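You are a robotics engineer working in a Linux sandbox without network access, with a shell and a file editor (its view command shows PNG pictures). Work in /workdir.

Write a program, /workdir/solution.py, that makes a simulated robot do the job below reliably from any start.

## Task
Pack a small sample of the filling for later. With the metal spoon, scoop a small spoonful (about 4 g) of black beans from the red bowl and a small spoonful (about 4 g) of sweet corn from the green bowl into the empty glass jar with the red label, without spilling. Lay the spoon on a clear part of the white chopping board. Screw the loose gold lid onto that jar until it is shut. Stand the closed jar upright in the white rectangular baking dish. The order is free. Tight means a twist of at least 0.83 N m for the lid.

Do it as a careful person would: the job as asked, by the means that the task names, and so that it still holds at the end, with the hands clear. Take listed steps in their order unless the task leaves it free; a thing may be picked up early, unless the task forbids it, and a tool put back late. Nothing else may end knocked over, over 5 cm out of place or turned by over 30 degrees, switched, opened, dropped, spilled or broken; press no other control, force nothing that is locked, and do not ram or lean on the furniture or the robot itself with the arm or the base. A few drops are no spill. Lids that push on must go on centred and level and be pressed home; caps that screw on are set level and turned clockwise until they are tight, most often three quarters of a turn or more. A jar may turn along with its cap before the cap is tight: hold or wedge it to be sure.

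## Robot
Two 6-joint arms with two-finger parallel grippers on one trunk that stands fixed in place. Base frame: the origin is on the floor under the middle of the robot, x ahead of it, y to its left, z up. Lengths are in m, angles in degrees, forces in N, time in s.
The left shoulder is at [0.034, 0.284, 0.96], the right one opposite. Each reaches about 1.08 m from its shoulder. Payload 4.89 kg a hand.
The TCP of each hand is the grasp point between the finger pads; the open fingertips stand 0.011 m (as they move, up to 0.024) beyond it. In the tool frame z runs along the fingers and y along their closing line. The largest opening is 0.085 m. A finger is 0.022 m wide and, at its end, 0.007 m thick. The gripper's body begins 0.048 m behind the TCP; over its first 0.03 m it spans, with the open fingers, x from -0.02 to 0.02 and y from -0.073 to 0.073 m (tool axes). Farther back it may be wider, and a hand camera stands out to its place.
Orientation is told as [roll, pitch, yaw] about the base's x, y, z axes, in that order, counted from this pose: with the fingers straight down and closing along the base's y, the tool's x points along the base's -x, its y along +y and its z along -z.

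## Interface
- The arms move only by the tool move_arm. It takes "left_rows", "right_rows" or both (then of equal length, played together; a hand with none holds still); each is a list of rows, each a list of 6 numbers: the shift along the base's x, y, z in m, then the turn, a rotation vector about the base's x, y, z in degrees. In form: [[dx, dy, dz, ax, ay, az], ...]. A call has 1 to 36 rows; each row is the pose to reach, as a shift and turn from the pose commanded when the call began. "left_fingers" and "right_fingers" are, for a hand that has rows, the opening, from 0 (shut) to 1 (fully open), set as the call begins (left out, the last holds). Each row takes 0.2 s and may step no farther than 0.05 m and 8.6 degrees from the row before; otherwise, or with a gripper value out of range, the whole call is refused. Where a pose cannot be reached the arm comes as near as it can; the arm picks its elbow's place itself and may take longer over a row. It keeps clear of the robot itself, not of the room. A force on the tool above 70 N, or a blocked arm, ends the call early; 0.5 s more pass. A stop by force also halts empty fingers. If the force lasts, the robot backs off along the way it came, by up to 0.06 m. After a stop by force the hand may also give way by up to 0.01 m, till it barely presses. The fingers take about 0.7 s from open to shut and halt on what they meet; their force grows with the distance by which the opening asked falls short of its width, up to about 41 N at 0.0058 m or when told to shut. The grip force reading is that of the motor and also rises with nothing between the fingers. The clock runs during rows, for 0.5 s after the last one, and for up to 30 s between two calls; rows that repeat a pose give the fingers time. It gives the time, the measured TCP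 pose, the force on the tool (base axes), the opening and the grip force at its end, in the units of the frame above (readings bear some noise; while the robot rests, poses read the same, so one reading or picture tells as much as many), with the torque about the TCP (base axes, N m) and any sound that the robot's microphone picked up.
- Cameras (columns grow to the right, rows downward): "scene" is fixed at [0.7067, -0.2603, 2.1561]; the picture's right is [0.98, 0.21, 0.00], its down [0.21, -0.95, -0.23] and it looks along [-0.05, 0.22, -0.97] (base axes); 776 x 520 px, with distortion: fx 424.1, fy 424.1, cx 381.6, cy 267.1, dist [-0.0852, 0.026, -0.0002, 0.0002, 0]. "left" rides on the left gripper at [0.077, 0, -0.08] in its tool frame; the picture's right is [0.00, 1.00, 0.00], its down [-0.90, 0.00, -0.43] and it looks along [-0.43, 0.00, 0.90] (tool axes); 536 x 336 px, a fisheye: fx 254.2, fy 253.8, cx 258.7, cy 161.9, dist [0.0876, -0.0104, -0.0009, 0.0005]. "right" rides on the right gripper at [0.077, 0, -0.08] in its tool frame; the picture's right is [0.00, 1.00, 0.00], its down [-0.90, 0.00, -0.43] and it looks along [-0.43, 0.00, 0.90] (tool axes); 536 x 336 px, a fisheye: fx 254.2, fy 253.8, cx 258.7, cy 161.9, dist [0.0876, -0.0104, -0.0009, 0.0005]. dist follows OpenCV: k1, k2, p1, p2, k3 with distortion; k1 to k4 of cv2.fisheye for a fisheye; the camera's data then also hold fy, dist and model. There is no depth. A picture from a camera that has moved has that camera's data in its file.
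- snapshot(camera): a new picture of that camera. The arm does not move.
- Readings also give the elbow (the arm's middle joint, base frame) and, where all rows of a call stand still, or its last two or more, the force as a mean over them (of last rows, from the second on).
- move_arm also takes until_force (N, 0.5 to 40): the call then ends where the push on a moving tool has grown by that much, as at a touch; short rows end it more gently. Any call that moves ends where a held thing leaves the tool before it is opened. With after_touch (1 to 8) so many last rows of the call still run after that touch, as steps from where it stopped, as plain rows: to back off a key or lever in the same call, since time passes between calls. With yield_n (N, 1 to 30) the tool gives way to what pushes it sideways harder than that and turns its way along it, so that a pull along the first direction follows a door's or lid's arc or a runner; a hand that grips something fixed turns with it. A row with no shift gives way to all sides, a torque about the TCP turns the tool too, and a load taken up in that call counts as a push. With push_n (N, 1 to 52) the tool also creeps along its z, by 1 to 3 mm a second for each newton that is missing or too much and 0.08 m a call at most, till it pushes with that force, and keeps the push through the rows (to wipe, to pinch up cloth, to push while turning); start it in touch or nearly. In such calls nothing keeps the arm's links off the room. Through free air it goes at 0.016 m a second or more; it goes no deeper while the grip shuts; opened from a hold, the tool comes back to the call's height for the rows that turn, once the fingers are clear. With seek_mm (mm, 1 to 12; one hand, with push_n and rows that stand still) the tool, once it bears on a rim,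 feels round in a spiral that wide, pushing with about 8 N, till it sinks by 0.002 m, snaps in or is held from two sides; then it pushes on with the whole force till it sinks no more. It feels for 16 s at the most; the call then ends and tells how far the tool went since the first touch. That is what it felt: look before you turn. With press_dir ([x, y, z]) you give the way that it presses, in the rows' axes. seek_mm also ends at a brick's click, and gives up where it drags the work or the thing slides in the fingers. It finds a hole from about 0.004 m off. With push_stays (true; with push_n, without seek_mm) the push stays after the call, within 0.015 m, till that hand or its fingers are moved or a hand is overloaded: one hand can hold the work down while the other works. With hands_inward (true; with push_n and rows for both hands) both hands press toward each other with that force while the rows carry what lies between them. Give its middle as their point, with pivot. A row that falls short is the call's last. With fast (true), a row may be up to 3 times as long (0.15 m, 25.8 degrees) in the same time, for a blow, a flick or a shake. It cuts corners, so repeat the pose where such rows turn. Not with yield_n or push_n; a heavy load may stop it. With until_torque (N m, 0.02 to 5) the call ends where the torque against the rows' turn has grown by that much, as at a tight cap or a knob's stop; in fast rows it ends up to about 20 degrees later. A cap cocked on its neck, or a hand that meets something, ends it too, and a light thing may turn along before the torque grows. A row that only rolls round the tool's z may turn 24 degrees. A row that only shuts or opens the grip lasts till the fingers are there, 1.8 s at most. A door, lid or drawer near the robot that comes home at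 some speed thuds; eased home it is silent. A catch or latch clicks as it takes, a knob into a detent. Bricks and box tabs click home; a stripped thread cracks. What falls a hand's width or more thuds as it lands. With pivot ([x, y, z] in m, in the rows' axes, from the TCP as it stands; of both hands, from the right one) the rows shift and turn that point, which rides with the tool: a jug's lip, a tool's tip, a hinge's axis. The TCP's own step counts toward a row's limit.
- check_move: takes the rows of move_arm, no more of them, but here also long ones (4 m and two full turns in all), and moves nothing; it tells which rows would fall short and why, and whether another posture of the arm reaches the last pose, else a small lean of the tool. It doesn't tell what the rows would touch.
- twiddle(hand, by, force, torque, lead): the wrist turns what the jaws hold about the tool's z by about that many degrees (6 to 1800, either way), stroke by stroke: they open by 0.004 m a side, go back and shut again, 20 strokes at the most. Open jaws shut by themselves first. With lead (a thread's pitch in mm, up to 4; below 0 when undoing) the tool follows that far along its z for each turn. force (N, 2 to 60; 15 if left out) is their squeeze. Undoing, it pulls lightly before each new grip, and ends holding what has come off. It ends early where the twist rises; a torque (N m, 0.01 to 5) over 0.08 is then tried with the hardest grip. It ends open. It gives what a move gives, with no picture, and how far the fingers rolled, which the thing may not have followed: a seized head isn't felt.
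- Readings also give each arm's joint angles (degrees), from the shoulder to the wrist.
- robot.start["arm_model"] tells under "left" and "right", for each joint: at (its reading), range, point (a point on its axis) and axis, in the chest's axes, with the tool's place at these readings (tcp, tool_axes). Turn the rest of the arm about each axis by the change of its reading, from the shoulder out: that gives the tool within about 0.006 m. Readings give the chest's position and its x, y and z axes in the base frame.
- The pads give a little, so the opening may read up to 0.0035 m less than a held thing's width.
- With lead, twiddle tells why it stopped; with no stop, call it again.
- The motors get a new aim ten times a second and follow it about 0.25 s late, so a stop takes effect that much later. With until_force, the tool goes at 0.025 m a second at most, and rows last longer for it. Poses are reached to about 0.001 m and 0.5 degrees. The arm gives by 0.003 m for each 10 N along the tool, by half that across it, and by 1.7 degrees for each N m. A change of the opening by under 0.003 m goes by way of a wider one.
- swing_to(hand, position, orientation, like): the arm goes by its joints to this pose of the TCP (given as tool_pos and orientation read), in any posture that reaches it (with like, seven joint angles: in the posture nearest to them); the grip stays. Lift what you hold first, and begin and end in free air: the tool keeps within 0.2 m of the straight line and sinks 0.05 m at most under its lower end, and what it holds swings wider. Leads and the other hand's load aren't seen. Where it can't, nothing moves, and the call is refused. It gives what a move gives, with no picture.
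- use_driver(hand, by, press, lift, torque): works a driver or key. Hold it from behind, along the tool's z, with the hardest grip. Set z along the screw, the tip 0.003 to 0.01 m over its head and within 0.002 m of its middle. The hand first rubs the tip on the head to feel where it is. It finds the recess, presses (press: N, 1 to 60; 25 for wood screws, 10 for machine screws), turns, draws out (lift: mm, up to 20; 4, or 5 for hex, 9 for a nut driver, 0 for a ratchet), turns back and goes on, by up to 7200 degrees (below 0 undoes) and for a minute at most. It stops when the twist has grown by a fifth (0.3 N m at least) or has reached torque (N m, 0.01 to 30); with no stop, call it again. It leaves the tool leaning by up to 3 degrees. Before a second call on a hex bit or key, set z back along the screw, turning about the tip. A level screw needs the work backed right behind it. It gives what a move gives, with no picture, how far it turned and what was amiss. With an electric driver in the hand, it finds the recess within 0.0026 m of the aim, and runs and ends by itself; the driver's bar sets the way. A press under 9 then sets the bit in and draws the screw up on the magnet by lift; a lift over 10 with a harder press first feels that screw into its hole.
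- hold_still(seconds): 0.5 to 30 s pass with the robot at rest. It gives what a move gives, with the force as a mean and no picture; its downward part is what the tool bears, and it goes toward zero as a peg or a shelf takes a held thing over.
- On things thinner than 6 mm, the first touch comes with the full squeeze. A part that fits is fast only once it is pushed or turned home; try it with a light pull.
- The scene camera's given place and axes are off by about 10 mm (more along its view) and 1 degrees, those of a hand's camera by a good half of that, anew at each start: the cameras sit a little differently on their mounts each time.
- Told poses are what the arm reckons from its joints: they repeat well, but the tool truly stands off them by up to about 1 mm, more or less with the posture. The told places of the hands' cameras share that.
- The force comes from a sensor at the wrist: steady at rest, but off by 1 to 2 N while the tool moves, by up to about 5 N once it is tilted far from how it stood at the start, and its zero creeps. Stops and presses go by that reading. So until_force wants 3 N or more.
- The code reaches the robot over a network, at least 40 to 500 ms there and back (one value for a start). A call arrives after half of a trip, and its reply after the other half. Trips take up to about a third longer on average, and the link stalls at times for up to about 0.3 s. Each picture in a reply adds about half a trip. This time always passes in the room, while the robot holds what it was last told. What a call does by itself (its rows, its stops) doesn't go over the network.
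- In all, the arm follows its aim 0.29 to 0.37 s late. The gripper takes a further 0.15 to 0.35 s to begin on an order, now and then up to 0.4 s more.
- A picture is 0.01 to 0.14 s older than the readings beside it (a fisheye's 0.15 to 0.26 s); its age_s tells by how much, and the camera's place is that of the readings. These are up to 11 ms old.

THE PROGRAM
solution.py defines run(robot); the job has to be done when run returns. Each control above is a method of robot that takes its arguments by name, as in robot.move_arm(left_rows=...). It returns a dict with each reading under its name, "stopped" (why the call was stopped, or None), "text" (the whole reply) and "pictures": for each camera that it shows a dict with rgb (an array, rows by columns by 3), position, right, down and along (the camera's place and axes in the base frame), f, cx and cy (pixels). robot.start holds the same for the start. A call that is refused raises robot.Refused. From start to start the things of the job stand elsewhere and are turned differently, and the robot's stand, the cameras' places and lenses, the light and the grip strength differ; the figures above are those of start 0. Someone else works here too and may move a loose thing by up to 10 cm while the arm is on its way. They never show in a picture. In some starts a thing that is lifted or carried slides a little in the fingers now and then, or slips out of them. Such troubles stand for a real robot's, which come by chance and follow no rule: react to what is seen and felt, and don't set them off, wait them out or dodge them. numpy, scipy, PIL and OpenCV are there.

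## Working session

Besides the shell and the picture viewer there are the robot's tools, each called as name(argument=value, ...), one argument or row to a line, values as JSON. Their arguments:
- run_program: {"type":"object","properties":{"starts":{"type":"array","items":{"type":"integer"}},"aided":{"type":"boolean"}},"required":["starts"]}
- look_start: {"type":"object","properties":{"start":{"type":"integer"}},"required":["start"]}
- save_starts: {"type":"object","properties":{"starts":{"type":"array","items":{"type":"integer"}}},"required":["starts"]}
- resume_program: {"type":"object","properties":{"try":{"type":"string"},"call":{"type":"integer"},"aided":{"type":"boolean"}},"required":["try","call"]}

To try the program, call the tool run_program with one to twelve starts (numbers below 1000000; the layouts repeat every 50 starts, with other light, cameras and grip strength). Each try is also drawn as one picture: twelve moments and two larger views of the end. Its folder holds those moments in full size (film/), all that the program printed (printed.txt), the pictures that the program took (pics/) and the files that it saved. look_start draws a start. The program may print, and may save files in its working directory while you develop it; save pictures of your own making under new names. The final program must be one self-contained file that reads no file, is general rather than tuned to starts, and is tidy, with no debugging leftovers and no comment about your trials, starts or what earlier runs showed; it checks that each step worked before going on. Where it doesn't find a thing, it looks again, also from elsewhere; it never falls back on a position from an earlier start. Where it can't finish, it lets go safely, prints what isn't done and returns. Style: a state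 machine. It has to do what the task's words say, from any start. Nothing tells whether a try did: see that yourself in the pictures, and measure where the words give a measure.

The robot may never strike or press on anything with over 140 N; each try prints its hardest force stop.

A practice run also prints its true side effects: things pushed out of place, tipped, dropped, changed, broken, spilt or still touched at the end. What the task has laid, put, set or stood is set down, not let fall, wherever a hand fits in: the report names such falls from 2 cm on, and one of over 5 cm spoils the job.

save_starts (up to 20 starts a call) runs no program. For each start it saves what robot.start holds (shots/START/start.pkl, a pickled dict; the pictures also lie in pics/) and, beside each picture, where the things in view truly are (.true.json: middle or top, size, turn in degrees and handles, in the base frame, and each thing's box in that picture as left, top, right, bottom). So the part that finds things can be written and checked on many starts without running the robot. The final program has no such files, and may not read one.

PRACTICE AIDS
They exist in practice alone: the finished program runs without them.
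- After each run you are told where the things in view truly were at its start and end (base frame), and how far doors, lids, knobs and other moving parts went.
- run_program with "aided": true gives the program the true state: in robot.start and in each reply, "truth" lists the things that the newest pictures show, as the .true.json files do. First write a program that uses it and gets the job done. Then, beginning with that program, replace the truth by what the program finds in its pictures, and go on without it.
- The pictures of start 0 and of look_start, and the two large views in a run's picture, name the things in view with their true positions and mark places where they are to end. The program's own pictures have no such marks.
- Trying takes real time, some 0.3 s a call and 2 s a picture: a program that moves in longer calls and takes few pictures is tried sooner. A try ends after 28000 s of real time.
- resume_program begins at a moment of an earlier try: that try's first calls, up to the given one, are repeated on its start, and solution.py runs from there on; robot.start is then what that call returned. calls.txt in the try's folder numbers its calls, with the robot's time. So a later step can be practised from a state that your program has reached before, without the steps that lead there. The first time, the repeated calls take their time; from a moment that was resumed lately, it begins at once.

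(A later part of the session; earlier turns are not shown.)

```bash
cd /workdir; ls dev dev/parts; wc -l dev/parts/*.py; cat dev/parts/10_head.py dev/parts/20_camera.py
```

```text
dev:
build.py
cam0.py
collect.py
crop.py
dry.py
dry_stubs.py
dryall.sh
e1.py
e2.py
e3.py
e4.py
e5.py
e6.py
e7.py
kin.py
lib0.py
loads.py
logger.py
mont.py
off.py
parts
sc.py

dev/parts:
10_head.py
20_camera.py
25_things.py
27_find.py
30_arm.py
35_ways.py
40_job.py
  127 dev/parts/10_head.py
  200 dev/parts/20_camera.py
  174 dev/parts/25_things.py
  103 dev/parts/27_find.py
  305 dev/parts/30_arm.py
   99 dev/parts/35_ways.py
  478 dev/parts/40_job.py
 1486 total
"""Spoon beans and corn into a jar, lay the spoon on the board, shut the jar, stand it in the dish.

The job is a state machine (class Job).  Both hand cameras calibrate themselves on the
pattern of the counter; every thing is found in their pictures and looked at again just
before it is used.  The left hand picks the spoon up and passes it to the right hand,
which scoops, pours and lays it down.  The left hand holds the jar while the right hand
screws the lid on.  Lengths are in m, angles in degrees, forces in N, masses in g.
A pose is a 4 x 4 matrix in the base frame.
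"""
import collections
import contextlib
import itertools
import time

import cv2
import numpy as np
from scipy import ndimage
from scipy.optimize import least_squares
from scipy.spatial.transform import Rotation, Slerp

UP = np.array([0.0, 0.0, 1.0])
FINGERS_DOWN = np.diag([-1.0, 1.0, -1.0])


class Trouble(Exception):
    """A step cannot be done as things stand."""


class OutOfReach(Trouble):
    """No pose or route keeps within the joints' ranges and clear of the room."""


class Lost(Trouble):
    """A thing is not where it was thought to be."""

    def __init__(self, thing, how):
        super().__init__(f"the {thing.name} {how}")
        self.thing = thing


# ---------------------------------------------------------------- geometry

def frame(position=(0.0, 0.0, 0.0), axes=np.eye(3)):
    pose = np.eye(4)
    pose[:3, :3], pose[:3, 3] = axes, position
    return pose


def spot(pose):
    return pose[..., :3, 3]


def placed(pose, points):
    """Points that are given in the axes of a pose (or of many), in the base frame."""
    return np.asarray(points) @ pose[..., :3, :3].swapaxes(-1, -2) + spot(pose)[..., None, :]


def shifted(pose, shift):
    return frame(shift) @ pose


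def raised(pose, height):
    return shifted(pose, height * UP)


def drawn_back(pose, distance):
    return pose @ frame((0.0, 0.0, -distance))


def attitude(yaw, pitch=0.0, roll=0.0):
    """Axes whose x heads along yaw and dips by pitch, rolled about that x."""
    return Rotation.from_euler("ZYX", [yaw, pitch, roll], degrees=True).as_matrix()


def aim(yaw, dip, roll=0.0):
    """Tool axes: the fingers head along yaw and dip; with no roll the camera is on top."""
    return attitude(yaw, dip, roll) @ np.array([[0.0, 0.0, 1.0], [0.0, -1.0, 0.0], [1.0, 0.0, 0.0]])


def heading(yaw):
    return np.array([np.cos(np.radians(yaw)), np.sin(np.radians(yaw)), 0.0])


def bearing(vector):
    return float(np.degrees(np.arctan2(vector[1], vector[0])))


def wrap(degrees):
    return (degrees + 180.0) % 360.0 - 180.0


def at_height(xy, z):
    return np.array([xy[0], xy[1], z], float)


def apart(a, b):
    """Distance between two places as seen from above."""
    return float(np.hypot(a[0] - b[0], a[1] - b[1]))


def strides(poses):
    """Lengths and turns of the steps between successive poses."""
    poses = np.asarray(poses)
    cosine = (np.einsum("nij,nij->n", poses[1:, :3, :3], poses[:-1, :3, :3]) - 1) / 2
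    return np.linalg.norm(np.diff(spot(poses), axis=0), axis=1), np.degrees(np.arccos(np.clip(cosine, -1, 1)))


def between(poses, marks, wanted):
    """Poses at the wanted marks, along a way that passes the given poses at their marks."""
    poses, wanted = np.asarray(poses), np.clip(wanted, marks[0], marks[-1])
    result = np.tile(np.eye(4), (len(wanted), 1, 1))
    result[:, :3, :3] = Slerp(marks, Rotation.from_matrix(poses[:, :3, :3]))(wanted).as_matrix()
    result[:, :3, 3] = np.column_stack([np.interp(wanted, marks, values) for values in spot(poses).T])
    return result


def paced(poses, step, swing):
    """Marks that count the steps along a way, where a step may be that long and turn that far."""
    lengths, turns = strides(poses)
    return np.r_[0.0, np.cumsum(np.maximum(lengths / step, turns / swing) + 1e-6)]


def subdivided(poses, step=0.015, swing=6.0):
    marks = paced(poses, step, swing)
    return between(poses, marks, np.union1d(marks, np.arange(0.0, marks[-1])))


# ---------------------------------------------------------------- cameras

def smooth(image, sigma):
    return cv2.GaussianBlur(np.asarray(image, np.float32), (0, 0), sigma)


def ramp(values, zero, one):
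    return np.clip((values - zero) / (one - zero), 0, 1)


def edge_field(rgb):
    """Per pixel, a vector at twice the angle of the colour edge there; its length nears 1 on strong edges."""
    logs = np.log(smooth(rgb, 0.7) + 25)
    channels = np.dstack([logs.mean(2), 2.5 * (logs[..., 0] - logs[..., 1]), 2 * (logs[..., 1] - logs[..., 2])])
    down, across = np.gradient(channels, axis=(0, 1))
    tensor = smooth(np.dstack([(down * down).sum(2), (across * across).sum(2), (down * across).sum(2)]), 0.7)
    energy = tensor[..., 0] + tensor[..., 1]
    energy += 4 * np.median(energy) + 1e-4
    return np.dstack([tensor[..., 0] - tensor[..., 1], -2 * tensor[..., 2]]) / energy[..., None]


def tints_of(rgb):
    """Per pixel, how far it is of each colour that matters here, from 0 to 1."""
    red, green, blue = np.moveaxis(np.log(rgb.astype(np.float32) + 6), 2, 0)
    warmth, yellowness = red - green, green - blue
    light = np.log((rgb.mean(2, dtype=np.float32) + 6) / np.float32(np.median(rgb) + 6))
    return {"red": ramp(warmth - 0.5 * yellowness, 0.3, 0.5),
            "green": ramp(yellowness - warmth, 0.1, 0.25) * ramp(warmth, 0.28, 0.18),
            "yellow": ramp(yellowness - warmth, 0.15, 0.45),
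            "black": ramp(light, -0.5, -0.9),
            "grey": ramp(warmth + yellowness, 0.6, 0.35),
            "white": ramp(light, 0.1, 0.35) * ramp(warmth + yellowness, 0.55, 0.35)}


class Chart:
    """A raster over a level rectangle: rows run along the base's x, columns along its y."""

    def __init__(self, low, high, step):
        self.low, self.high, self.step = np.array(low[:2], float), np.array(high[:2], float), step
        self.shape = tuple(np.round((self.high - self.low) / step).astype(int) + 1)

    @classmethod
    def around(cls, centre, reach, step):
        return cls(np.array(centre[:2]) - reach, np.array(centre[:2]) + reach, step)

    def place(self, cell):
        return self.low + self.step * np.asarray(cell, float)

    def cell(self, xy):
        return (np.asarray(xy, float)[..., :2] - self.low) / self.step

    def points(self, z):
        xy = self.place(np.moveaxis(np.indices(self.shape), 0, -1))
        return np.dstack([xy, np.full(self.shape, z)])


class View:
    """A fisheye picture of a hand camera, with the place that it was taken from."""

    def __init__(self, picture, hand, mount_error, robot_balls):
        self.hand, self.rgb = hand, np.ascontiguousarray(picture["rgb"], np.uint8)
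        self.focal = np.array([picture["f"], picture.get("fy", picture["f"])])
        self.centre = np.array([picture["cx"], picture["cy"]])
        self.lens = np.asarray(picture["dist"], float)[:4]
        self.told_origin = np.array(picture["position"], float)
        self.told_axes = np.array([picture["right"], picture["down"], picture["along"]], float)
        self.mount_with(mount_error)
        self.free_depth = self._free_depth(robot_balls)
        self.edges, self.tints = edge_field(self.rgb), tints_of(self.rgb)

    def mount_with(self, error):
        """Correct the told place by a shift and a rotation vector in the camera's axes."""
        self.origin = self.told_origin + error[:3] @ self.told_axes
        self.axes = Rotation.from_rotvec(error[3:]).as_matrix() @ self.told_axes

    def _free_depth(self, balls):
        """For each pixel, how far it sees before the robot or the lens's dark corners are in the way."""
        rows, columns = self.rgb.shape[:2]
        local = self.local_rays(np.moveaxis(np.mgrid[1.5:rows:4, 1.5:columns:4][::-1], 0, -1))
        offsets = balls[:, :3] - self.origin
        distances = np.linalg.norm(offsets, axis=1)
        ahead = local @ self.axes @ offsets.T
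        covered = (ahead > 0) & (distances ** 2 - ahead ** 2 < (balls[:, 3] + 0.003) ** 2)
        depth = np.where(covered & (distances > 0.05), distances + balls[:, 3], 9.0).min(-1)
        depth[local[..., 2] < 0.48] = 0
        return cv2.resize(depth.astype(np.float32), (columns, rows), interpolation=cv2.INTER_NEAREST)

    def _stretch(self, angle):
        return 1 + np.polyval(np.r_[self.lens[::-1], 0.0], angle * angle)

    def pixels(self, points):
        local = (np.asarray(points, float) - self.origin) @ self.axes.T
        off_axis = np.hypot(local[..., 0], local[..., 1]) + 1e-12
        angle = np.minimum(np.arctan2(off_axis, local[..., 2]), 1.5)
        scale = angle * self._stretch(angle) / off_axis
        return local[..., :2] * scale[..., None] * self.focal + self.centre

    def local_rays(self, pixels):
        flat = (np.asarray(pixels, float) - self.centre) / self.focal
        radius = np.linalg.norm(flat, axis=-1, keepdims=True) + 1e-12
        angle = radius
        for _ in range(10):
            angle = radius / self._stretch(angle)
        return np.concatenate([flat / radius * np.sin(angle), np.cos(angle)], -1)

    def on_level(self, local_rays, z):
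        """Where these rays meet the level z."""
        rays = local_rays @ self.axes
        return self.origin + rays * ((z - self.origin[2]) / rays[..., 2])[..., None]

    def sample(self, points, image=None):
        """The picture's values at these points (a 2-d array of them), and which are in sight."""
        where = self.pixels(points).astype(np.float32)
        image = self.rgb if image is None else image
        values = cv2.remap(image, where, None, cv2.INTER_LINEAR, borderMode=cv2.BORDER_REPLICATE)
        free = cv2.remap(self.free_depth, where, None, cv2.INTER_NEAREST)
        return values.astype(np.float32), np.linalg.norm(points - self.origin, axis=-1) < free

    def sees(self, points):
        """The share of these points that are in sight."""
        return float(self.sample(np.reshape(points, (1, -1, 3)))[1].mean())


def fine_pattern(view, points):
    """The counter's grain as this view shows it at the charted points, and where it is sharp."""
    rgb, seen = view.sample(points)
    grey = np.log(rgb.sum(2) + 30)
    offset = points - view.origin
    seen &= np.linalg.norm(offset, axis=2) < -1.6 * offset[..., 2]
    grain = smooth(grey, 0.8) - smooth(grey, 4)
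    return np.tanh(grain / 0.08) * seen, seen


def peak_offset(score, peak):
    """Sub-cell place of a peak that does not lie on the border."""
    i, j = peak
    lines = (score[i - 1:i + 2, j], score[i, j - 1:j + 2])
    return np.array([0.5 * (a - c) / min(a - 2 * b + c, -1e-9) for a, b, c in lines])


def match_patterns(chart, first, second, reach, half=14):
    """Pairs of places where two charted patterns show the same bit of counter."""
    (image_a, seen_a), (image_b, seen_b) = first, second
    usable = cv2.erode((seen_a & seen_b).astype(np.uint8), np.ones((2 * half + 5,) * 2))
    edge = half + reach
    pairs = []
    for i, j in itertools.product(*(range(edge, size - edge, 20) for size in chart.shape)):
        patch = image_a[i - half:i + half + 1, j - half:j + half + 1]
        if not usable[i, j] or patch.std() < 0.1:
            continue
        area = image_b[i - edge:i + edge + 1, j - edge:j + edge + 1]
        score = cv2.matchTemplate(area, patch, cv2.TM_CCOEFF_NORMED)
        peak = np.unravel_index(score.argmax(), score.shape)
        if score[peak] > 0.55 and 0 < min(peak) and max(peak) < 2 * reach:
            shift = np.array(peak) + peak_offset(score, peak) - reach
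            pairs.append([chart.place([i, j]), chart.place(shift + [i, j])])
    return np.array(pairs)


def calibrate(views, counter_guess):
    """Fit the mount errors of the cameras and the counter's height, so that the views agree.

    Returns the errors by hand, the height, and the places at which they see bare counter.
    """
    hands = sorted({view.hand for view in views})
    chart = Chart((0.34, -0.72), (1.2, 0.84), 0.0015)
    spread = np.r_[np.tile([0.005] * 3 + [0.012] * 3, len(hands)), 0.03]
    fit = np.zeros(len(spread))

    def adopt(values):
        for view in views:
            start = 6 * hands.index(view.hand)
            view.mount_with((values * spread)[start:start + 6])
        return counter_guess + values[-1] * spread[-1]

    def misfits(values):
        z = adopt(values)
        return [(a.on_level(rays_a, z) - b.on_level(rays_b, z))[:, :2] for a, b, rays_a, rays_b in links]

    def residuals(values):
        return np.r_[np.concatenate(misfits(values)).ravel() / 0.0005, 0.5 * values]

    for reach, scales in ((22, (8.0, 2.0)), (4, (1.0,))):
        z = adopt(fit)
        points = chart.points(z)
        patterns = [fine_pattern(view, points) for view in views]
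        links = []
        for (a, pattern_a), (b, pattern_b) in itertools.combinations(zip(views, patterns), 2):
            pairs = match_patterns(chart, pattern_a, pattern_b, reach)
            if len(pairs) >= 5:
                places = np.dstack([pairs, np.full(pairs.shape[:2], z)])
                links.append((a, b, a.local_rays(a.pixels(places[:, 0])), b.local_rays(b.pixels(places[:, 1]))))
        if not links:
            raise Trouble("the cameras find no pattern on the counter")
        for scale in scales:
            fit = least_squares(residuals, fit, loss="cauchy", f_scale=scale, max_nfev=25).x
    bare = np.concatenate([a.on_level(rays, z)[np.linalg.norm(misfit, axis=1) < 0.001]
                           for (a, _, rays, _), misfit in zip(links, misfits(fit))])
    errors = {hand: (fit * spread)[6 * k:6 * k + 6] for k, hand in enumerate(hands)}
    return errors, adopt(fit), bare
```

```bash
cd /workdir; cat dev/parts/25_things.py dev/parts/27_find.py
```

```text
# ---------------------------------------------------------------- things

def circle(radius, height, count=32, half_arc=180):
    return np.array([radius * heading(yaw) + height * UP for yaw in np.linspace(-half_arc, half_arc, count + 1)])


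def strokes(*lines, longest=0.012):
    """Lines through points, cut into short strokes: an array of pairs of points."""
    pieces = []
    for a, b in itertools.chain(*(zip(line, line[1:]) for line in map(np.asarray, lines))):
        cuts = np.linspace(a, b, int(np.ceil(np.linalg.norm(b - a) / longest)) + 1)
        pieces += zip(cuts, cuts[1:])
    return np.array(pieces)


def mirrored(line, *signs):
    return [np.asarray(line) * sign for sign in ((1, 1, 1),) + signs]


def dots(half_length, half_width, height, count=5):
    return np.array([(x, y, height) for x in np.linspace(-half_length, half_length, count)
                     for y in np.linspace(-half_width, half_width, count)])


QUARTERS = ((1, -1, 1), (-1, 1, 1), (-1, -1, 1))


class Thing:
    """A thing on the counter or in a hand.  Its axes begin at the middle of its foot."""

    name = ""
    blocks = ()         # upright rounded boxes that cover it: half length, half width, rounding, height
    signs = ()          # what a picture shows of it: an edge or a tint, the strokes or points, a weight
    near_signs = ()     # more of them for a round thing, with x toward the camera
    yaws = (0,)         # the turns in which it looks different
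    plain = 0.75        # the likeness from which it counts as seen
    thinnest = 0.0      # a grip narrower than this has lost it
    level_only = False  # it may not be rolled over

    def __init__(self):
        self.rest, self.carrier = None, None
        self.base = 0.0     # the height, over the counter, of what it stands on

    @property
    def pose(self):
        return self.carrier.pose @ self.carrier.hold if self.carrier else self.rest

    @property
    def place(self):
        return spot(self.pose)

    @property
    def yaw(self):
        return bearing(self.pose[:3, 0])


class Bowl(Thing):
    plain = 0.9

    def __init__(self, name, radius, height, tint, filling, cover):
        super().__init__()
        self.name, self.radius, self.height, self.filling = name, radius, height, filling
        self.cover = cover                  # square mm of the spoon that a gram of the filling hides
        self.mouth, self.level = radius - 0.004, height - 0.035
        self.depth, self.given = 0.005, 0.0  # how deep the next scoop goes; what the jar has had
        self.blocks = [(0, 0, radius, height)]
        self.signs = [("edge", strokes(circle(radius - 0.0038, height, 40), circle(radius, height - 0.001, 40)), 1.0),
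                      (tint, circle(radius - 0.0015, height), 0.3), (filling, dots(0.015, 0.015, height - 0.025), 0.3)]

    def weigh(self, spoon_pose, view):
        return load_on(spoon_pose, view, self.filling) / self.cover


class Jar(Thing):
    name, radius, height, mouth = "jar", 0.038, 0.158, 0.023
    blocks = [(0, 0, radius, 0.125), (0, 0, 0.031, 0.163)]
    balls = np.array([(0, 0, z, 0.038) for z in (0.038, 0.08, 0.125)]
                     + [(*point, 0.012) for point in circle(0.026, 0.012, 8)])
    signs = [("edge", strokes(circle(0.0244, height, 32), circle(0.0272, height - 0.001, 32)), 0.7),
             ("edge", strokes(circle(radius, 0.084, 24)), 0.3), ("edge", strokes(circle(radius, 0.012, 24)), 0.1),
             ("red", circle(0.025, 0.07), 0.1)]
    near_signs = [("edge", strokes(*mirrored([(0.004, radius, 0.012), (0.004, radius, 0.11)], (1, -1, 1))), 0.5),
                  ("edge", strokes(*(circle(0.038, z, 24, 70) for z in (0.012, 0.084))), 0.4)]
    plain, thinnest, level_only = 0.6, 0.045, True


class Lid(Thing):
    name, radius, height = "lid", 0.0305, 0.0145
    blocks = [(0, 0, radius, height)]
    balls = np.array([(*point, 0.008) for point in circle(0.023, 0.008, 8)])
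    signs = [("edge", strokes(circle(0.0295, 0.0135), circle(0.0242, height)), 1.0),
             ("yellow", circle(0.026, height), 0.4), ("yellow", circle(0.038, 0.012), -0.4)]
    thinnest = 0.04


class Spoon(Thing):
    name, height = "spoon", 0.018
    blocks = [(0.08, 0.004, 0.015, height)]
    balls = np.array([(-0.04, 0, 0.007, 0.007), (-0.01, 0, 0.012, 0.007), (0.02, 0, 0.016, 0.007),
                      (0.052, 0, 0.016, 0.016), (0.078, 0, 0.016, 0.016)])
    edge = np.array([(-0.0945, 0, 0.003), (-0.093, 0.004, 0.003), (-0.088, 0.006, 0.002), (-0.07, 0.006, 0.002),
                     (-0.05, 0.0052, 0.005), (-0.025, 0.0043, 0.009), (0, 0.0035, 0.0135), (0.025, 0.003, 0.017),
                     (0.031, 0.0035, 0.016), (0.035, 0.008, 0.0145), (0.04, 0.0135, 0.014), (0.046, 0.017, 0.014),
                     (0.053, 0.019, 0.014), (0.06, 0.0195, 0.014), (0.067, 0.019, 0.014), (0.074, 0.0172, 0.014),
                     (0.081, 0.0145, 0.014), (0.087, 0.011, 0.014), (0.092, 0.0062, 0.014), (0.0945, 0, 0.014)])
    tip = edge[-1]
    hub = np.array([0.064, 0.0, 0.038])     # the centre about which its bowl rocks
    underside = np.array([(0, 0), (-0.005, -0.006), (-0.015, -0.011), (-0.029, -0.014), (-0.045, -0.012),
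                          (-0.055, -0.006), (-0.061, 0), (-0.07, 0.002), (-0.0945, -0.0015), (-0.145, -0.01),
                          (-0.175, -0.014), (-0.189, -0.013)])      # along and up, from the tip
    outline = [("edge", strokes(*mirrored(edge[8:], (1, -1, 1)), longest=0.005), 0.9),
               ("edge", strokes(*mirrored(edge[:8], (1, -1, 1)), longest=0.013), 0.7)]
    hollow = dots(0.012, 0.01, 0.012, 3) + (0.06, 0, 0)
    signs = outline + [("grey", hollow, 0.2), ("white", hollow, -0.3), ("grey", edge[2:8] * (1, 0, 1), 0.15),
                       ("grey", np.concatenate(mirrored(edge[3:18] + (0, 0.01, 0), (1, -1, 1))), -0.15),
                       ("red", edge * (1, 0, 1), -0.7)]
    yaws = range(0, 360, 4)
    plain, thinnest = 0.78, 0.003


class Board(Thing):
    name, height = "board", 0.009
    blocks = [(0.19, 0.126, 0.01, height)]
    edge = [(0, 0.136, height), (0.19, 0.136, height), (0.2, 0.126, height), (0.2, 0, height)]
    signs = [("edge", strokes(*mirrored(edge, *QUARTERS), longest=0.02), 1.0), ("white", dots(0.18, 0.12, height, 7), 0.3)]
    yaws, plain = range(0, 180, 3), 0.92


class Dish(Thing):
    name, height, floor = "dish", 0.06, 0.006
    blocks = [(0.115, 0.08, 0.025, height), (0.15, 0.04, 0.015, height)]
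    edge = [(x, y, 0.06) for x, y in ((0, 0.104), (0.113, 0.104), (0.131, 0.096), (0.139, 0.078), (0.139, 0.062),
                                      (0.16, 0.048), (0.165, 0.038), (0.165, 0))]
    signs = [("edge", strokes(*mirrored(edge, *QUARTERS), longest=0.016), 1.0), ("white", dots(0.125, 0.09, height, 7), 0.3)]
    yaws, plain = range(0, 180, 3), 0.92


WORK_AREA = Chart((0.38, -0.58), (1.13, 0.8), 0.0025)
CLUTTER = 0.13          # beyond the work area, things are taken to stand this high


class Room:
    """The counter and what is known to stand on it."""

    def __init__(self, counter):
        self.counter = counter
        self.beans = Bowl("bean bowl", 0.062, 0.074, "red", "black", 80)
        self.corn = Bowl("corn bowl", 0.056, 0.072, "green", "yellow", 160)
        self.jar, self.lid, self.spoon, self.board, self.dish = Jar(), Lid(), Spoon(), Board(), Dish()
        self.things = [self.board, self.dish, self.beans, self.corn, self.jar, self.lid, self.spoon]

    def _distances(self, points, ignore):
        """For each block of the things that stand here, how far the points are beside it and above it."""
        for thing in self.things:
            if thing.rest is None or thing.carrier or thing in ignore:
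                continue
            local = (points - thing.place) @ thing.pose[:3, :3]
            for half_length, half_width, rounding, height in thing.blocks:
                beyond = np.maximum(np.abs(local[..., :2]) - (half_length, half_width), 0)
                yield np.hypot(beyond[..., 0], beyond[..., 1]) - rounding, local[..., 2] - height

    def footroom(self, points, ignore=()):
        """As seen from above, the least distance of the points from the things that stand here."""
        return min((beside.min() for beside, _ in self._distances(points, ignore)), default=1.0)

    def clearance(self, balls, ignore=()):
        """For each set of balls, its least distance from the counter and the things that stand here."""
        x, y, least = balls[..., 0], balls[..., 1], balls[..., 2] - self.counter
        (front, right), (back, left) = WORK_AREA.low, WORK_AREA.high
        unseen = np.maximum(np.minimum(np.minimum(left - y, y - right), back - x), front - x), least - CLUTTER
        for beside, above in [unseen, *self._distances(balls[..., :3], ignore)]:
            outside = np.hypot(np.maximum(beside, 0), np.maximum(above, 0))
            least = np.minimum(least, outside + np.minimum(np.maximum(beside, above), 0))
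        return (least - balls[..., 3]).min(-1)
# ---------------------------------------------------------------- finding things

def likeness(thing, poses, views, signs=None):
    """For each pose, how well the views show the thing there: about 0 for not at all, 1 for plainly."""
    signs = [*thing.signs, *thing.near_signs] if signs is None else signs
    sums, shares = np.zeros((2, len(signs), len(poses)))
    nearest = min(np.linalg.norm(spot(poses[0]) - view.origin) for view in views)
    for view in views:
        offset = view.origin - spot(poses[0])
        trust = (nearest / np.linalg.norm(offset)) ** 2
        turned = poses @ frame(axes=attitude(bearing(offset @ poses[0, :3, :3]))) if thing.near_signs else poses
        for k, (kind, where, _) in enumerate(signs):
            if kind == "edge":
                first, last = placed(turned, where[:, 0]), placed(turned, where[:, 1])
                step = view.pixels(last) - view.pixels(first)
                angle = 2 * np.arctan2(step[..., 1], step[..., 0])
                field, seen = view.sample((first + last) / 2, view.edges)
                values = field[..., 0] * np.cos(angle) + field[..., 1] * np.sin(angle)
            else:
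                values, seen = view.sample(placed(turned, where), view.tints[kind])
            sums[k] += trust * (values * seen).mean(1)
            shares[k] += trust * seen.mean(1)
    return np.array([weight for _, _, weight in signs]) @ (sums / np.maximum(shares, 0.6))


def climb(score, pose, moves, rounds=4):
    """Step the pose by mixes of these moves (shift, then turn, in its own axes) while the score grows."""
    mixes = np.array(list(itertools.product((0, -1, 1), repeat=len(moves)))) @ np.array(moves, float)
    best = None
    for size in 0.5 ** np.arange(rounds):
        steps = np.tile(np.eye(4), (len(mixes), 1, 1))
        steps[:, :3, 3] = size * mixes[:, :3]
        steps[:, :3, :3] = Rotation.from_rotvec(size * mixes[:, 3:], degrees=True).as_matrix()
        for _ in range(6):
            scores = score(pose @ steps)
            pose, best = pose @ steps[scores.argmax()], scores.max()
            if scores.argmax() == 0:
                break
    return pose, float(best)


def charted(views, chart, z, layer):
    """What the views show on a level, as a mean that favours the near ones; layer reads one view."""
    points = chart.points(z)
    total, weights = 0.0, 0.0
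    for view in views:
        values, seen = layer(view, points)
        weight = (seen / np.linalg.norm(points - view.origin, axis=2) ** 2)[..., None]
        total, weights = total + np.atleast_3d(values) * weight, weights + weight
    return (total / (weights + 1.0)).astype(np.float32)


def edge_layer(view, points):
    """The edge field, with its angles counted from the base's x."""
    field, seen = view.sample(points, view.edges)
    along_x, along_y = np.gradient(view.pixels(points), axis=(0, 1))
    half = 0.5 * np.arctan2(field[..., 1], field[..., 0])
    x = np.cos(half) * along_y[..., 1] - np.sin(half) * along_y[..., 0]
    y = np.sin(half) * along_x[..., 0] - np.cos(half) * along_x[..., 1]
    angle = 2 * np.arctan2(y, x)
    return np.hypot(field[..., 0], field[..., 1])[..., None] * np.dstack([np.cos(angle), np.sin(angle)]), seen


def proposals(thing, views, chart, base):
    """Poses of a thing that stands at the height base within the chart, the likeliest first."""
    reach = int(max(np.abs(where[..., :2]).max() for _, where, _ in thing.signs) * 1.25 / chart.step) + 5
    wide = Chart(chart.low - reach * chart.step, chart.high + reach * chart.step, chart.step)
    layers = []
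    for kind, where, weight in thing.signs:
        level = base + where[..., 2].mean()
        if kind == "edge":
            field = smooth(charted(views, wide, level, edge_layer), 0.6)
            steps = where[:, 1] - where[:, 0]
            angles = 2 * np.arctan2(steps[:, 1], steps[:, 0])
            layers += [(field[..., axis], where.mean(1), weight, angles - axis * np.pi / 2) for axis in (0, 1)]
        else:
            image = charted(views, wide, level, lambda view, points: view.sample(points, view.tints[kind]))
            layers.append((image[..., 0], where, weight, None))
    rows, columns = chart.shape
    best, best_yaw = np.full(chart.shape, -9, np.float32), np.zeros(chart.shape)
    for yaw in thing.yaws:
        score = np.zeros(chart.shape, np.float32)
        for image, points, weight, angles in layers:
            cells = np.round((points @ attitude(yaw).T)[:, :2] / chart.step).astype(int) + reach
            factors = np.ones(len(points)) if angles is None else np.cos(angles + 2 * np.radians(yaw))
            for (i, j), factor in zip(cells, np.float32(weight * factors / len(points))):
                score += factor * image[i:i + rows, j:j + columns]
        best_yaw[score > best], best = yaw, np.maximum(score, best)
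    peaks = np.argwhere(best == ndimage.maximum_filter(best, 9))
    for peak in sorted(map(tuple, peaks), key=lambda peak: -best[peak]):
        yield frame(at_height(chart.place(peak), base), attitude(best_yaw[peak]))


def settled(thing, pose, views):
    """The pose of a standing thing near this one at which the views show it best, and its likeness."""
    moves = [(0.002, 0, 0, 0, 0, 0), (0, 0.002, 0, 0, 0, 0)] + [(0, 0, 0, 0, 0, 1.5)] * (len(thing.yaws) > 1)
    return climb(lambda poses: likeness(thing, poses, views), pose, moves)


def find(thing, views, chart, base, allowed=lambda pose: True):
    """The allowed pose within the chart at which the views show the thing best, and its likeness."""
    poses = itertools.islice(filter(allowed, proposals(thing, views, chart, base)), 6)
    return max((settled(thing, pose, views) for pose in poses), key=lambda fit: fit[1], default=(None, 0.0))
```

```bash
cd /workdir; cat dev/parts/30_arm.py
```

```text
# ---------------------------------------------------------------- arms

UPPER_ARM, FOREARM, WRIST_OFFSET, WRIST_LINK, HAND_LENGTH = 0.425, 0.392, 0.134, 0.1, 0.2421
JOINT_RANGES = np.array([(-165, 165), (-90, 107), (17, 160), (-61, 268), (14, 166), (-173, 173)])
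WIDEST_GAP = 0.085
CAMERA = np.array([0.077, 0.0, -0.08])
PAD_MIDDLE = 0.011

# Paces: how far the tool may go and turn in one row.
BRISK, STEADY, SCOOPING, GENTLE, CREEP = (0.045, 8.0), (0.022, 7.0), (0.012, 5.0), (0.008, 4.0), (0.003, 2.0)


def fingertip(gap):
    """How far the fingertips stand beyond the TCP."""
    return float(np.interp(gap, [0.03, 0.05, 0.064, 0.075, WIDEST_GAP], [0.024, 0.022, 0.0195, 0.016, 0.011]))


def gripper_balls(gap):
    """Balls (x, y, z, radius in the tool's axes) that cover the gripper and its camera."""
    tip, side = fingertip(gap), gap / 2
    finger = [(0, side + 0.006, tip - 0.01, 0.011), (0, side + 0.007, tip - 0.028, 0.012),
              (0, side + 0.01, tip - 0.052, 0.017), (0, 0.043 + 0.12 * gap, -0.07, 0.02)]
    middle = [(0, 0, -0.076, 0.03), (0, 0, -0.112, 0.04), (0, 0, -0.15, 0.04), (0, 0, -0.195, 0.042),
              (0.082, 0, -0.098, 0.022), (0.055, 0, -0.115, 0.016), (-0.04, 0, -0.1, 0.028)]
    return np.array(finger + [(x, -y, z, radius) for x, y, z, radius in finger] + middle)


def balls_at(poses, balls):
    centres = placed(poses, balls[:, :3])
    return np.concatenate([centres, np.broadcast_to(balls[:, 3:], centres.shape[:-1] + (1,))], -1)


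def gaps_between(balls, others):
    """For each set of balls, its least distance from the other balls."""
    offsets = balls[..., :, None, :3] - others[:, :3]
    return (np.linalg.norm(offsets, axis=-1) - balls[..., :, None, 3] - others[:, 3]).min(axis=(-1, -2))


class Link:
    """The line to the robot: makes the calls and keeps the newest readings."""

    def __init__(self, robot):
        self.robot, self.readings, self.moved = robot, robot.start, False

    def call(self, control, **arguments):
        try:
            reply = getattr(self.robot, control)(**arguments)
        except self.robot.Refused as refusal:
            raise Trouble(f"{control} was refused: {refusal}") from refusal
        self.readings, self.moved = {**self.readings, **reply}, control != "snapshot"
        return reply

    def settle(self):
        """Pictures are older than the readings beside them: let the arm come to rest first."""
        if self.moved:
            time.sleep(0.6)


class Arm:
    """One arm: its readings, its kinematics and its moves."""

    def __init__(self, link, name, room):
        self.link, self.name, self.room = link, name, room
        self.side = 1 if name == "left" else -1
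        start = link.robot.start
        self.base = np.array(start["chest position"]) + start["arm_model"][name]["point"][0]
        self.partner = None
        self.mount_error = np.zeros(6)
        self.held, self.hold = None, None
        self.anchored = False           # it steadies something and may not make way

    def reading(self, what):
        return np.array(self.link.readings[f"{self.name}_{what}"], float)

    @property
    def pose(self):
        turned = Rotation.from_euler("xyz", self.reading("orientation"), degrees=True)
        return frame(self.reading("tool_pos"), turned.as_matrix() @ FINGERS_DOWN)

    @property
    def gap(self):
        return float(self.reading("finger_gap"))

    def take(self, thing):
        """Note that the thing now rides in this hand."""
        pose = thing.pose
        if thing.carrier:
            thing.carrier.part_with_held()
        self.held, self.hold, thing.carrier = thing, np.linalg.inv(self.pose) @ pose, self

    def part_with_held(self):
        thing = self.held
        thing.rest, thing.carrier = thing.pose, None
        self.held, self.hold, self.anchored = None, None, False

    def carrying(self, thing_poses):
        """The tool's poses that bring the held thing to these."""
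        return np.asarray(thing_poses) @ np.linalg.inv(self.hold)

    # -- planning

    def posture(self, poses):
        """Joint angles for these poses of the tool, and balls that cover the arm's links."""
        along, camera_side = poses[:, :3, 2], poses[:, :3, 0]
        wrist = spot(poses) - HAND_LENGTH * along
        offset = wrist - self.base
        span = np.maximum(np.hypot(offset[:, 0], offset[:, 1]), WRIST_OFFSET)
        pan = np.arctan2(offset[:, 1], offset[:, 0]) + self.side * np.arcsin(WRIST_OFFSET / span)
        ahead = np.column_stack([np.cos(pan), np.sin(pan), 0 * pan])
        inward = self.side * np.cross(ahead, UP)
        link = self.side * np.cross(inward, along)
        link /= np.linalg.norm(link, axis=1, keepdims=True) + 1e-9
        knuckle = wrist - WRIST_LINK * link
        forearm_end = knuckle - WRIST_OFFSET * inward
        out, high = ((forearm_end - self.base) * ahead).sum(1), forearm_end[:, 2] - self.base[2]
        bend = np.arccos(np.clip((out ** 2 + high ** 2 - UPPER_ARM ** 2 - FOREARM ** 2)
                                 / (2 * UPPER_ARM * FOREARM), -1, 1))
        lean = np.arctan2(out, high) - np.arctan2(FOREARM * np.sin(bend), UPPER_ARM + FOREARM * np.cos(bend))
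        nod = lean + bend + np.arctan2(link[:, 2], (link * ahead).sum(1))
        swivel = np.arccos(np.clip((along * inward).sum(1), -1, 1))
        roll = np.arctan2(self.side * (np.cross(link, camera_side) * along).sum(1), -(link * camera_side).sum(1))
        joints = np.degrees(np.column_stack([-self.side * pan, lean, bend, nod, swivel, roll]))
        joints[:, 3] = (joints[:, 3] + 76.5) % 360 - 76.5
        elbow = self.base + UPPER_ARM * (np.sin(lean)[:, None] * ahead + np.cos(lean)[:, None] * UP)
        tubes = [(wrist + 0.015 * link, knuckle - 0.015 * link, 4, 0.045),
                 (knuckle, forearm_end - 0.015 * inward, 4, 0.048), (forearm_end, elbow, 8, 0.05),
                 (elbow, elbow + 0.15 * inward, 3, 0.07),
                 (elbow + 0.138 * inward, (elbow + self.base) / 2 + 0.138 * inward, 4, 0.06)]
        balls = [np.column_stack([a + share * (b - a), np.full(len(a), radius)])
                 for a, b, count, radius in tubes for share in np.linspace(0, 1, count)]
        return joints, np.stack(balls, 1)

    def balls(self, poses=None, gap=None, laden=True):
        """Balls that cover the arm, the gripper and what it holds, at each of these poses."""
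        poses = self.pose[None] if poses is None else np.asarray(poses)
        parts = [self.posture(poses)[1], balls_at(poses, gripper_balls(self.gap if gap is None else gap))]
        if laden and self.held:
            parts.append(balls_at(poses @ self.hold, self.held.balls))
        return np.concatenate(parts, 1)

    def fixed_beside(self):
        """The other arm's balls, if it cannot make way."""
        return self.partner.balls()[0] if self.partner.anchored else None

    def leeway(self, poses, gap=None, laden=True, ignore=(), beside=None):
        """For each pose: the clearance from the room and from the balls beside it, if any.

        Near the end of a joint's range it shrinks, and beyond that it is negative.
        """
        poses = np.asarray(poses)
        balls = self.balls(poses, gap, laden)
        joints = self.posture(poses)[0]
        slack = np.minimum(joints - JOINT_RANGES[:, 0], JOINT_RANGES[:, 1] - joints).min(1)
        clearance = self.room.clearance(balls, ignore)
        if beside is not None:
            clearance = np.minimum(clearance, gaps_between(balls, beside) - 0.01)
        return np.minimum(clearance, 0.01 + np.minimum(0.002 * slack, 0.015 * slack))

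    def continuous(self, poses):
        return np.abs(np.diff(self.posture(np.asarray(poses))[0], axis=0)).max(initial=0) < 90

    def winding(self, pose):
        """To which side the wrist is rolled; it cannot change sides with the camera on top."""
        return np.sign(self.posture(pose[None])[0][0, 5])

    def effort(self, pose):
        """The farthest that a joint has to turn on the way to this pose."""
        return float(np.ptp(self.posture(np.array([self.pose, pose]))[0], axis=0).max())

    def ranked(self, ways, penalties=None, need=0.004, **checks):
        """Indices of the usable ways (lists of poses), those with most leeway for least effort first."""
        scores = {}
        for k, way in enumerate(ways):
            room = self.leeway(way, **checks).min()
            if room >= need and self.continuous(way):
                scores[k] = min(room, 0.03) - 3e-5 * self.effort(way[0]) - (penalties[k] if penalties else 0.0)
        return sorted(scores, key=scores.get, reverse=True)

    def best(self, ways, penalties=None, **checks):
        for k in self.ranked(ways, penalties, **checks):
            return ways[k]
        raise OutOfReach(f"the {self.name} hand finds no pose with room enough")

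    def route(self, goal, beside=None):
        """The shortest roomy way to the goal, over or round what stands between."""
        start = self.pose
        turn = goal[:3, :3] @ start[:3, :3].T
        twist = np.degrees(np.arctan2(turn[1, 0] - turn[0, 1], turn[0, 0] + turn[1, 1]))
        shares = np.linspace(0, 1, 25)
        arch = np.minimum(1, 4 * np.minimum(shares, 1 - shares))[:, None]
        bulges = [(0, 0, 0), (-0.12, 0, 0), (-0.06, 0.2 * self.side, 0), (0.1, 0, 0.05)]
        levels = [min(start[2, 3], goal[2, 3]) + lift for lift in (0.0, 0.03, 0.06, 0.1, 0.15, 0.22)]

        def climbed(pose, level, slant):
            return shifted(pose, max(0.0, level - pose[2, 3]) * (UP + slant * heading(bearing(self.base - spot(pose)))))

        windings = [(twist, 0), (twist - np.copysign(360, twist), 0)]
        if not (self.held and self.held.level_only):
            windings += [(twist, 360), (twist, -360)]
        ways = []
        for (yaw, roll), level, slant, bulge in itertools.product(windings, levels, (0.0, 0.7), bulges):
            first, last = climbed(start, level, slant), climbed(goal, level, slant)
            last[:3, :3] = attitude(-yaw) @ last[:3, :3]
            middle = between([first, last], [0, 1], shares)
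            yawed, rolled = (Rotation.from_rotvec(np.outer(shares, UP * angle), True).as_matrix() for angle in (yaw, roll))
            middle[:, :3, :3] = yawed @ middle[:, :3, :3] @ rolled
            middle[:, :3, 3] += arch * bulge
            ways.append(np.concatenate([[start], middle, [goal]]))
        at_ends = max(self.leeway([start, goal], beside=beside).min() - 0.003, -0.02)
        best_way, best_room = None, min(0.004, at_ends)
        for way in sorted(ways, key=lambda way: paced(way, 0.03, 8.0)[-1]):
            fine = subdivided(way)
            room = self.leeway(fine, beside=beside).min() if self.continuous(fine) else -1.0
            if room >= min(0.015, at_ends):
                return way
            if room > best_room:
                best_way, best_room = way, room
        if best_way is None:
            raise OutOfReach(f"the {self.name} hand finds no clear route")
        return best_way

    # -- moving

    def send(self, poses, gap=None, **options):
        """One call through these poses; tells why it was stopped, if it was."""
        start = self.pose
        turns = Rotation.from_matrix(poses[:, :3, :3] @ start[:3, :3].T).as_rotvec(degrees=True)
        options[f"{self.name}_rows"] = np.hstack([spot(poses) - spot(start), turns]).tolist()
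        if gap is not None:
            options[f"{self.name}_fingers"] = float(gap / WIDEST_GAP)
        stopped = self.link.call("move_arm", **options)["stopped"]
        if self.held and self.gap < self.held.thinnest:
            thing = self.held
            self.part_with_held()
            raise Lost(thing, f"has left the {self.name} hand")
        return stopped

    def follow(self, way, pace=BRISK, **options):
        """Go through the poses, easing in and out; tells whether a touch or a twist ended the move."""
        way = np.concatenate([[self.pose], way])
        marks = paced(way, *pace)
        legs = np.linspace(0, marks[-1], int(np.ceil(marks[-1] / 31)) + 1)
        for begin, end in zip(legs, legs[1:]):
            rows = np.arange(int(np.ceil(end - begin)) + 2)
            speeds = np.minimum(1, np.minimum(rows + 1, len(rows) - rows) / 3)
            speeds = speeds if speeds.sum() >= end - begin else np.ones(len(rows))
            poses = between(way, marks, begin + (end - begin) * np.cumsum(speeds) / speeds.sum())
            stopped = self.send(poses, **options)
            if stopped and "as much as was asked" in stopped:
                return True
            if stopped:
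                raise Trouble(f"the {self.name} arm was stopped: {stopped}")
        return False

    def go(self, goal, pace=BRISK, **options):
        """Travel to the goal by a clear route; the other arm makes way if it has to."""
        try:
            way = self.route(goal, self.partner.balls()[0])
            if self.leeway([goal], beside=self.partner.balls()[0])[0] < min(0.01, self.leeway([goal])[0]):
                raise OutOfReach("the other arm is in the way")
        except OutOfReach:
            if self.partner.anchored:
                raise
            self.route(goal)
            self.partner.rest()
            way = self.route(goal, self.partner.balls()[0])
        self.follow(way, pace, **options)
        if np.linalg.norm(spot(self.pose) - spot(goal)) > 0.008:
            raise Trouble(f"the {self.name} arm fell short of its goal")

    def rest(self):
        """Withdraw to the arm's own side, keeping what it holds level."""
        place = at_height(self.base + (0.33, 0.06 * self.side, 0.0), self.room.counter + 0.33)
        ways = [[frame(place, attitude(yaw) @ self.pose[:3, :3])] for yaw in range(-180, 180, 15)]
        self.follow(self.route(self.best(ways)[0], self.partner.balls()[0]), STEADY if self.held else BRISK)

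    def grip(self, gap):
        """Set the fingers and wait for them."""
        self.send(self.pose[None], gap)

    def let_go(self, gap, distance):
        """Open the fingers and draw the hand back that far."""
        if self.held:
            self.part_with_held()
        self.grip(min(gap, WIDEST_GAP))
        self.follow([drawn_back(self.pose, distance)], STEADY)

    def look(self):
        self.link.settle()
        picture = self.link.call("snapshot", camera=self.name)["pictures"][self.name]
        return self.view_of(picture)

    def view_of(self, picture):
        robot_balls = np.concatenate([arm.balls(laden=False)[0] for arm in (self, self.partner)])
        return View(picture, self.name, self.mount_error, robot_balls)

    def viewpoints(self, target, distance, elevation, offside=18.0, yaws=range(0, 360, 15)):
        """Tool poses whose camera sees the target from that far and high, offside of the fingers."""
        poses = []
        for yaw in yaws:
            axes = aim(yaw, elevation - offside)
            poses.append(frame(target - distance * attitude(yaw, elevation)[:, 0] - axes @ CAMERA, axes))
        return poses
```

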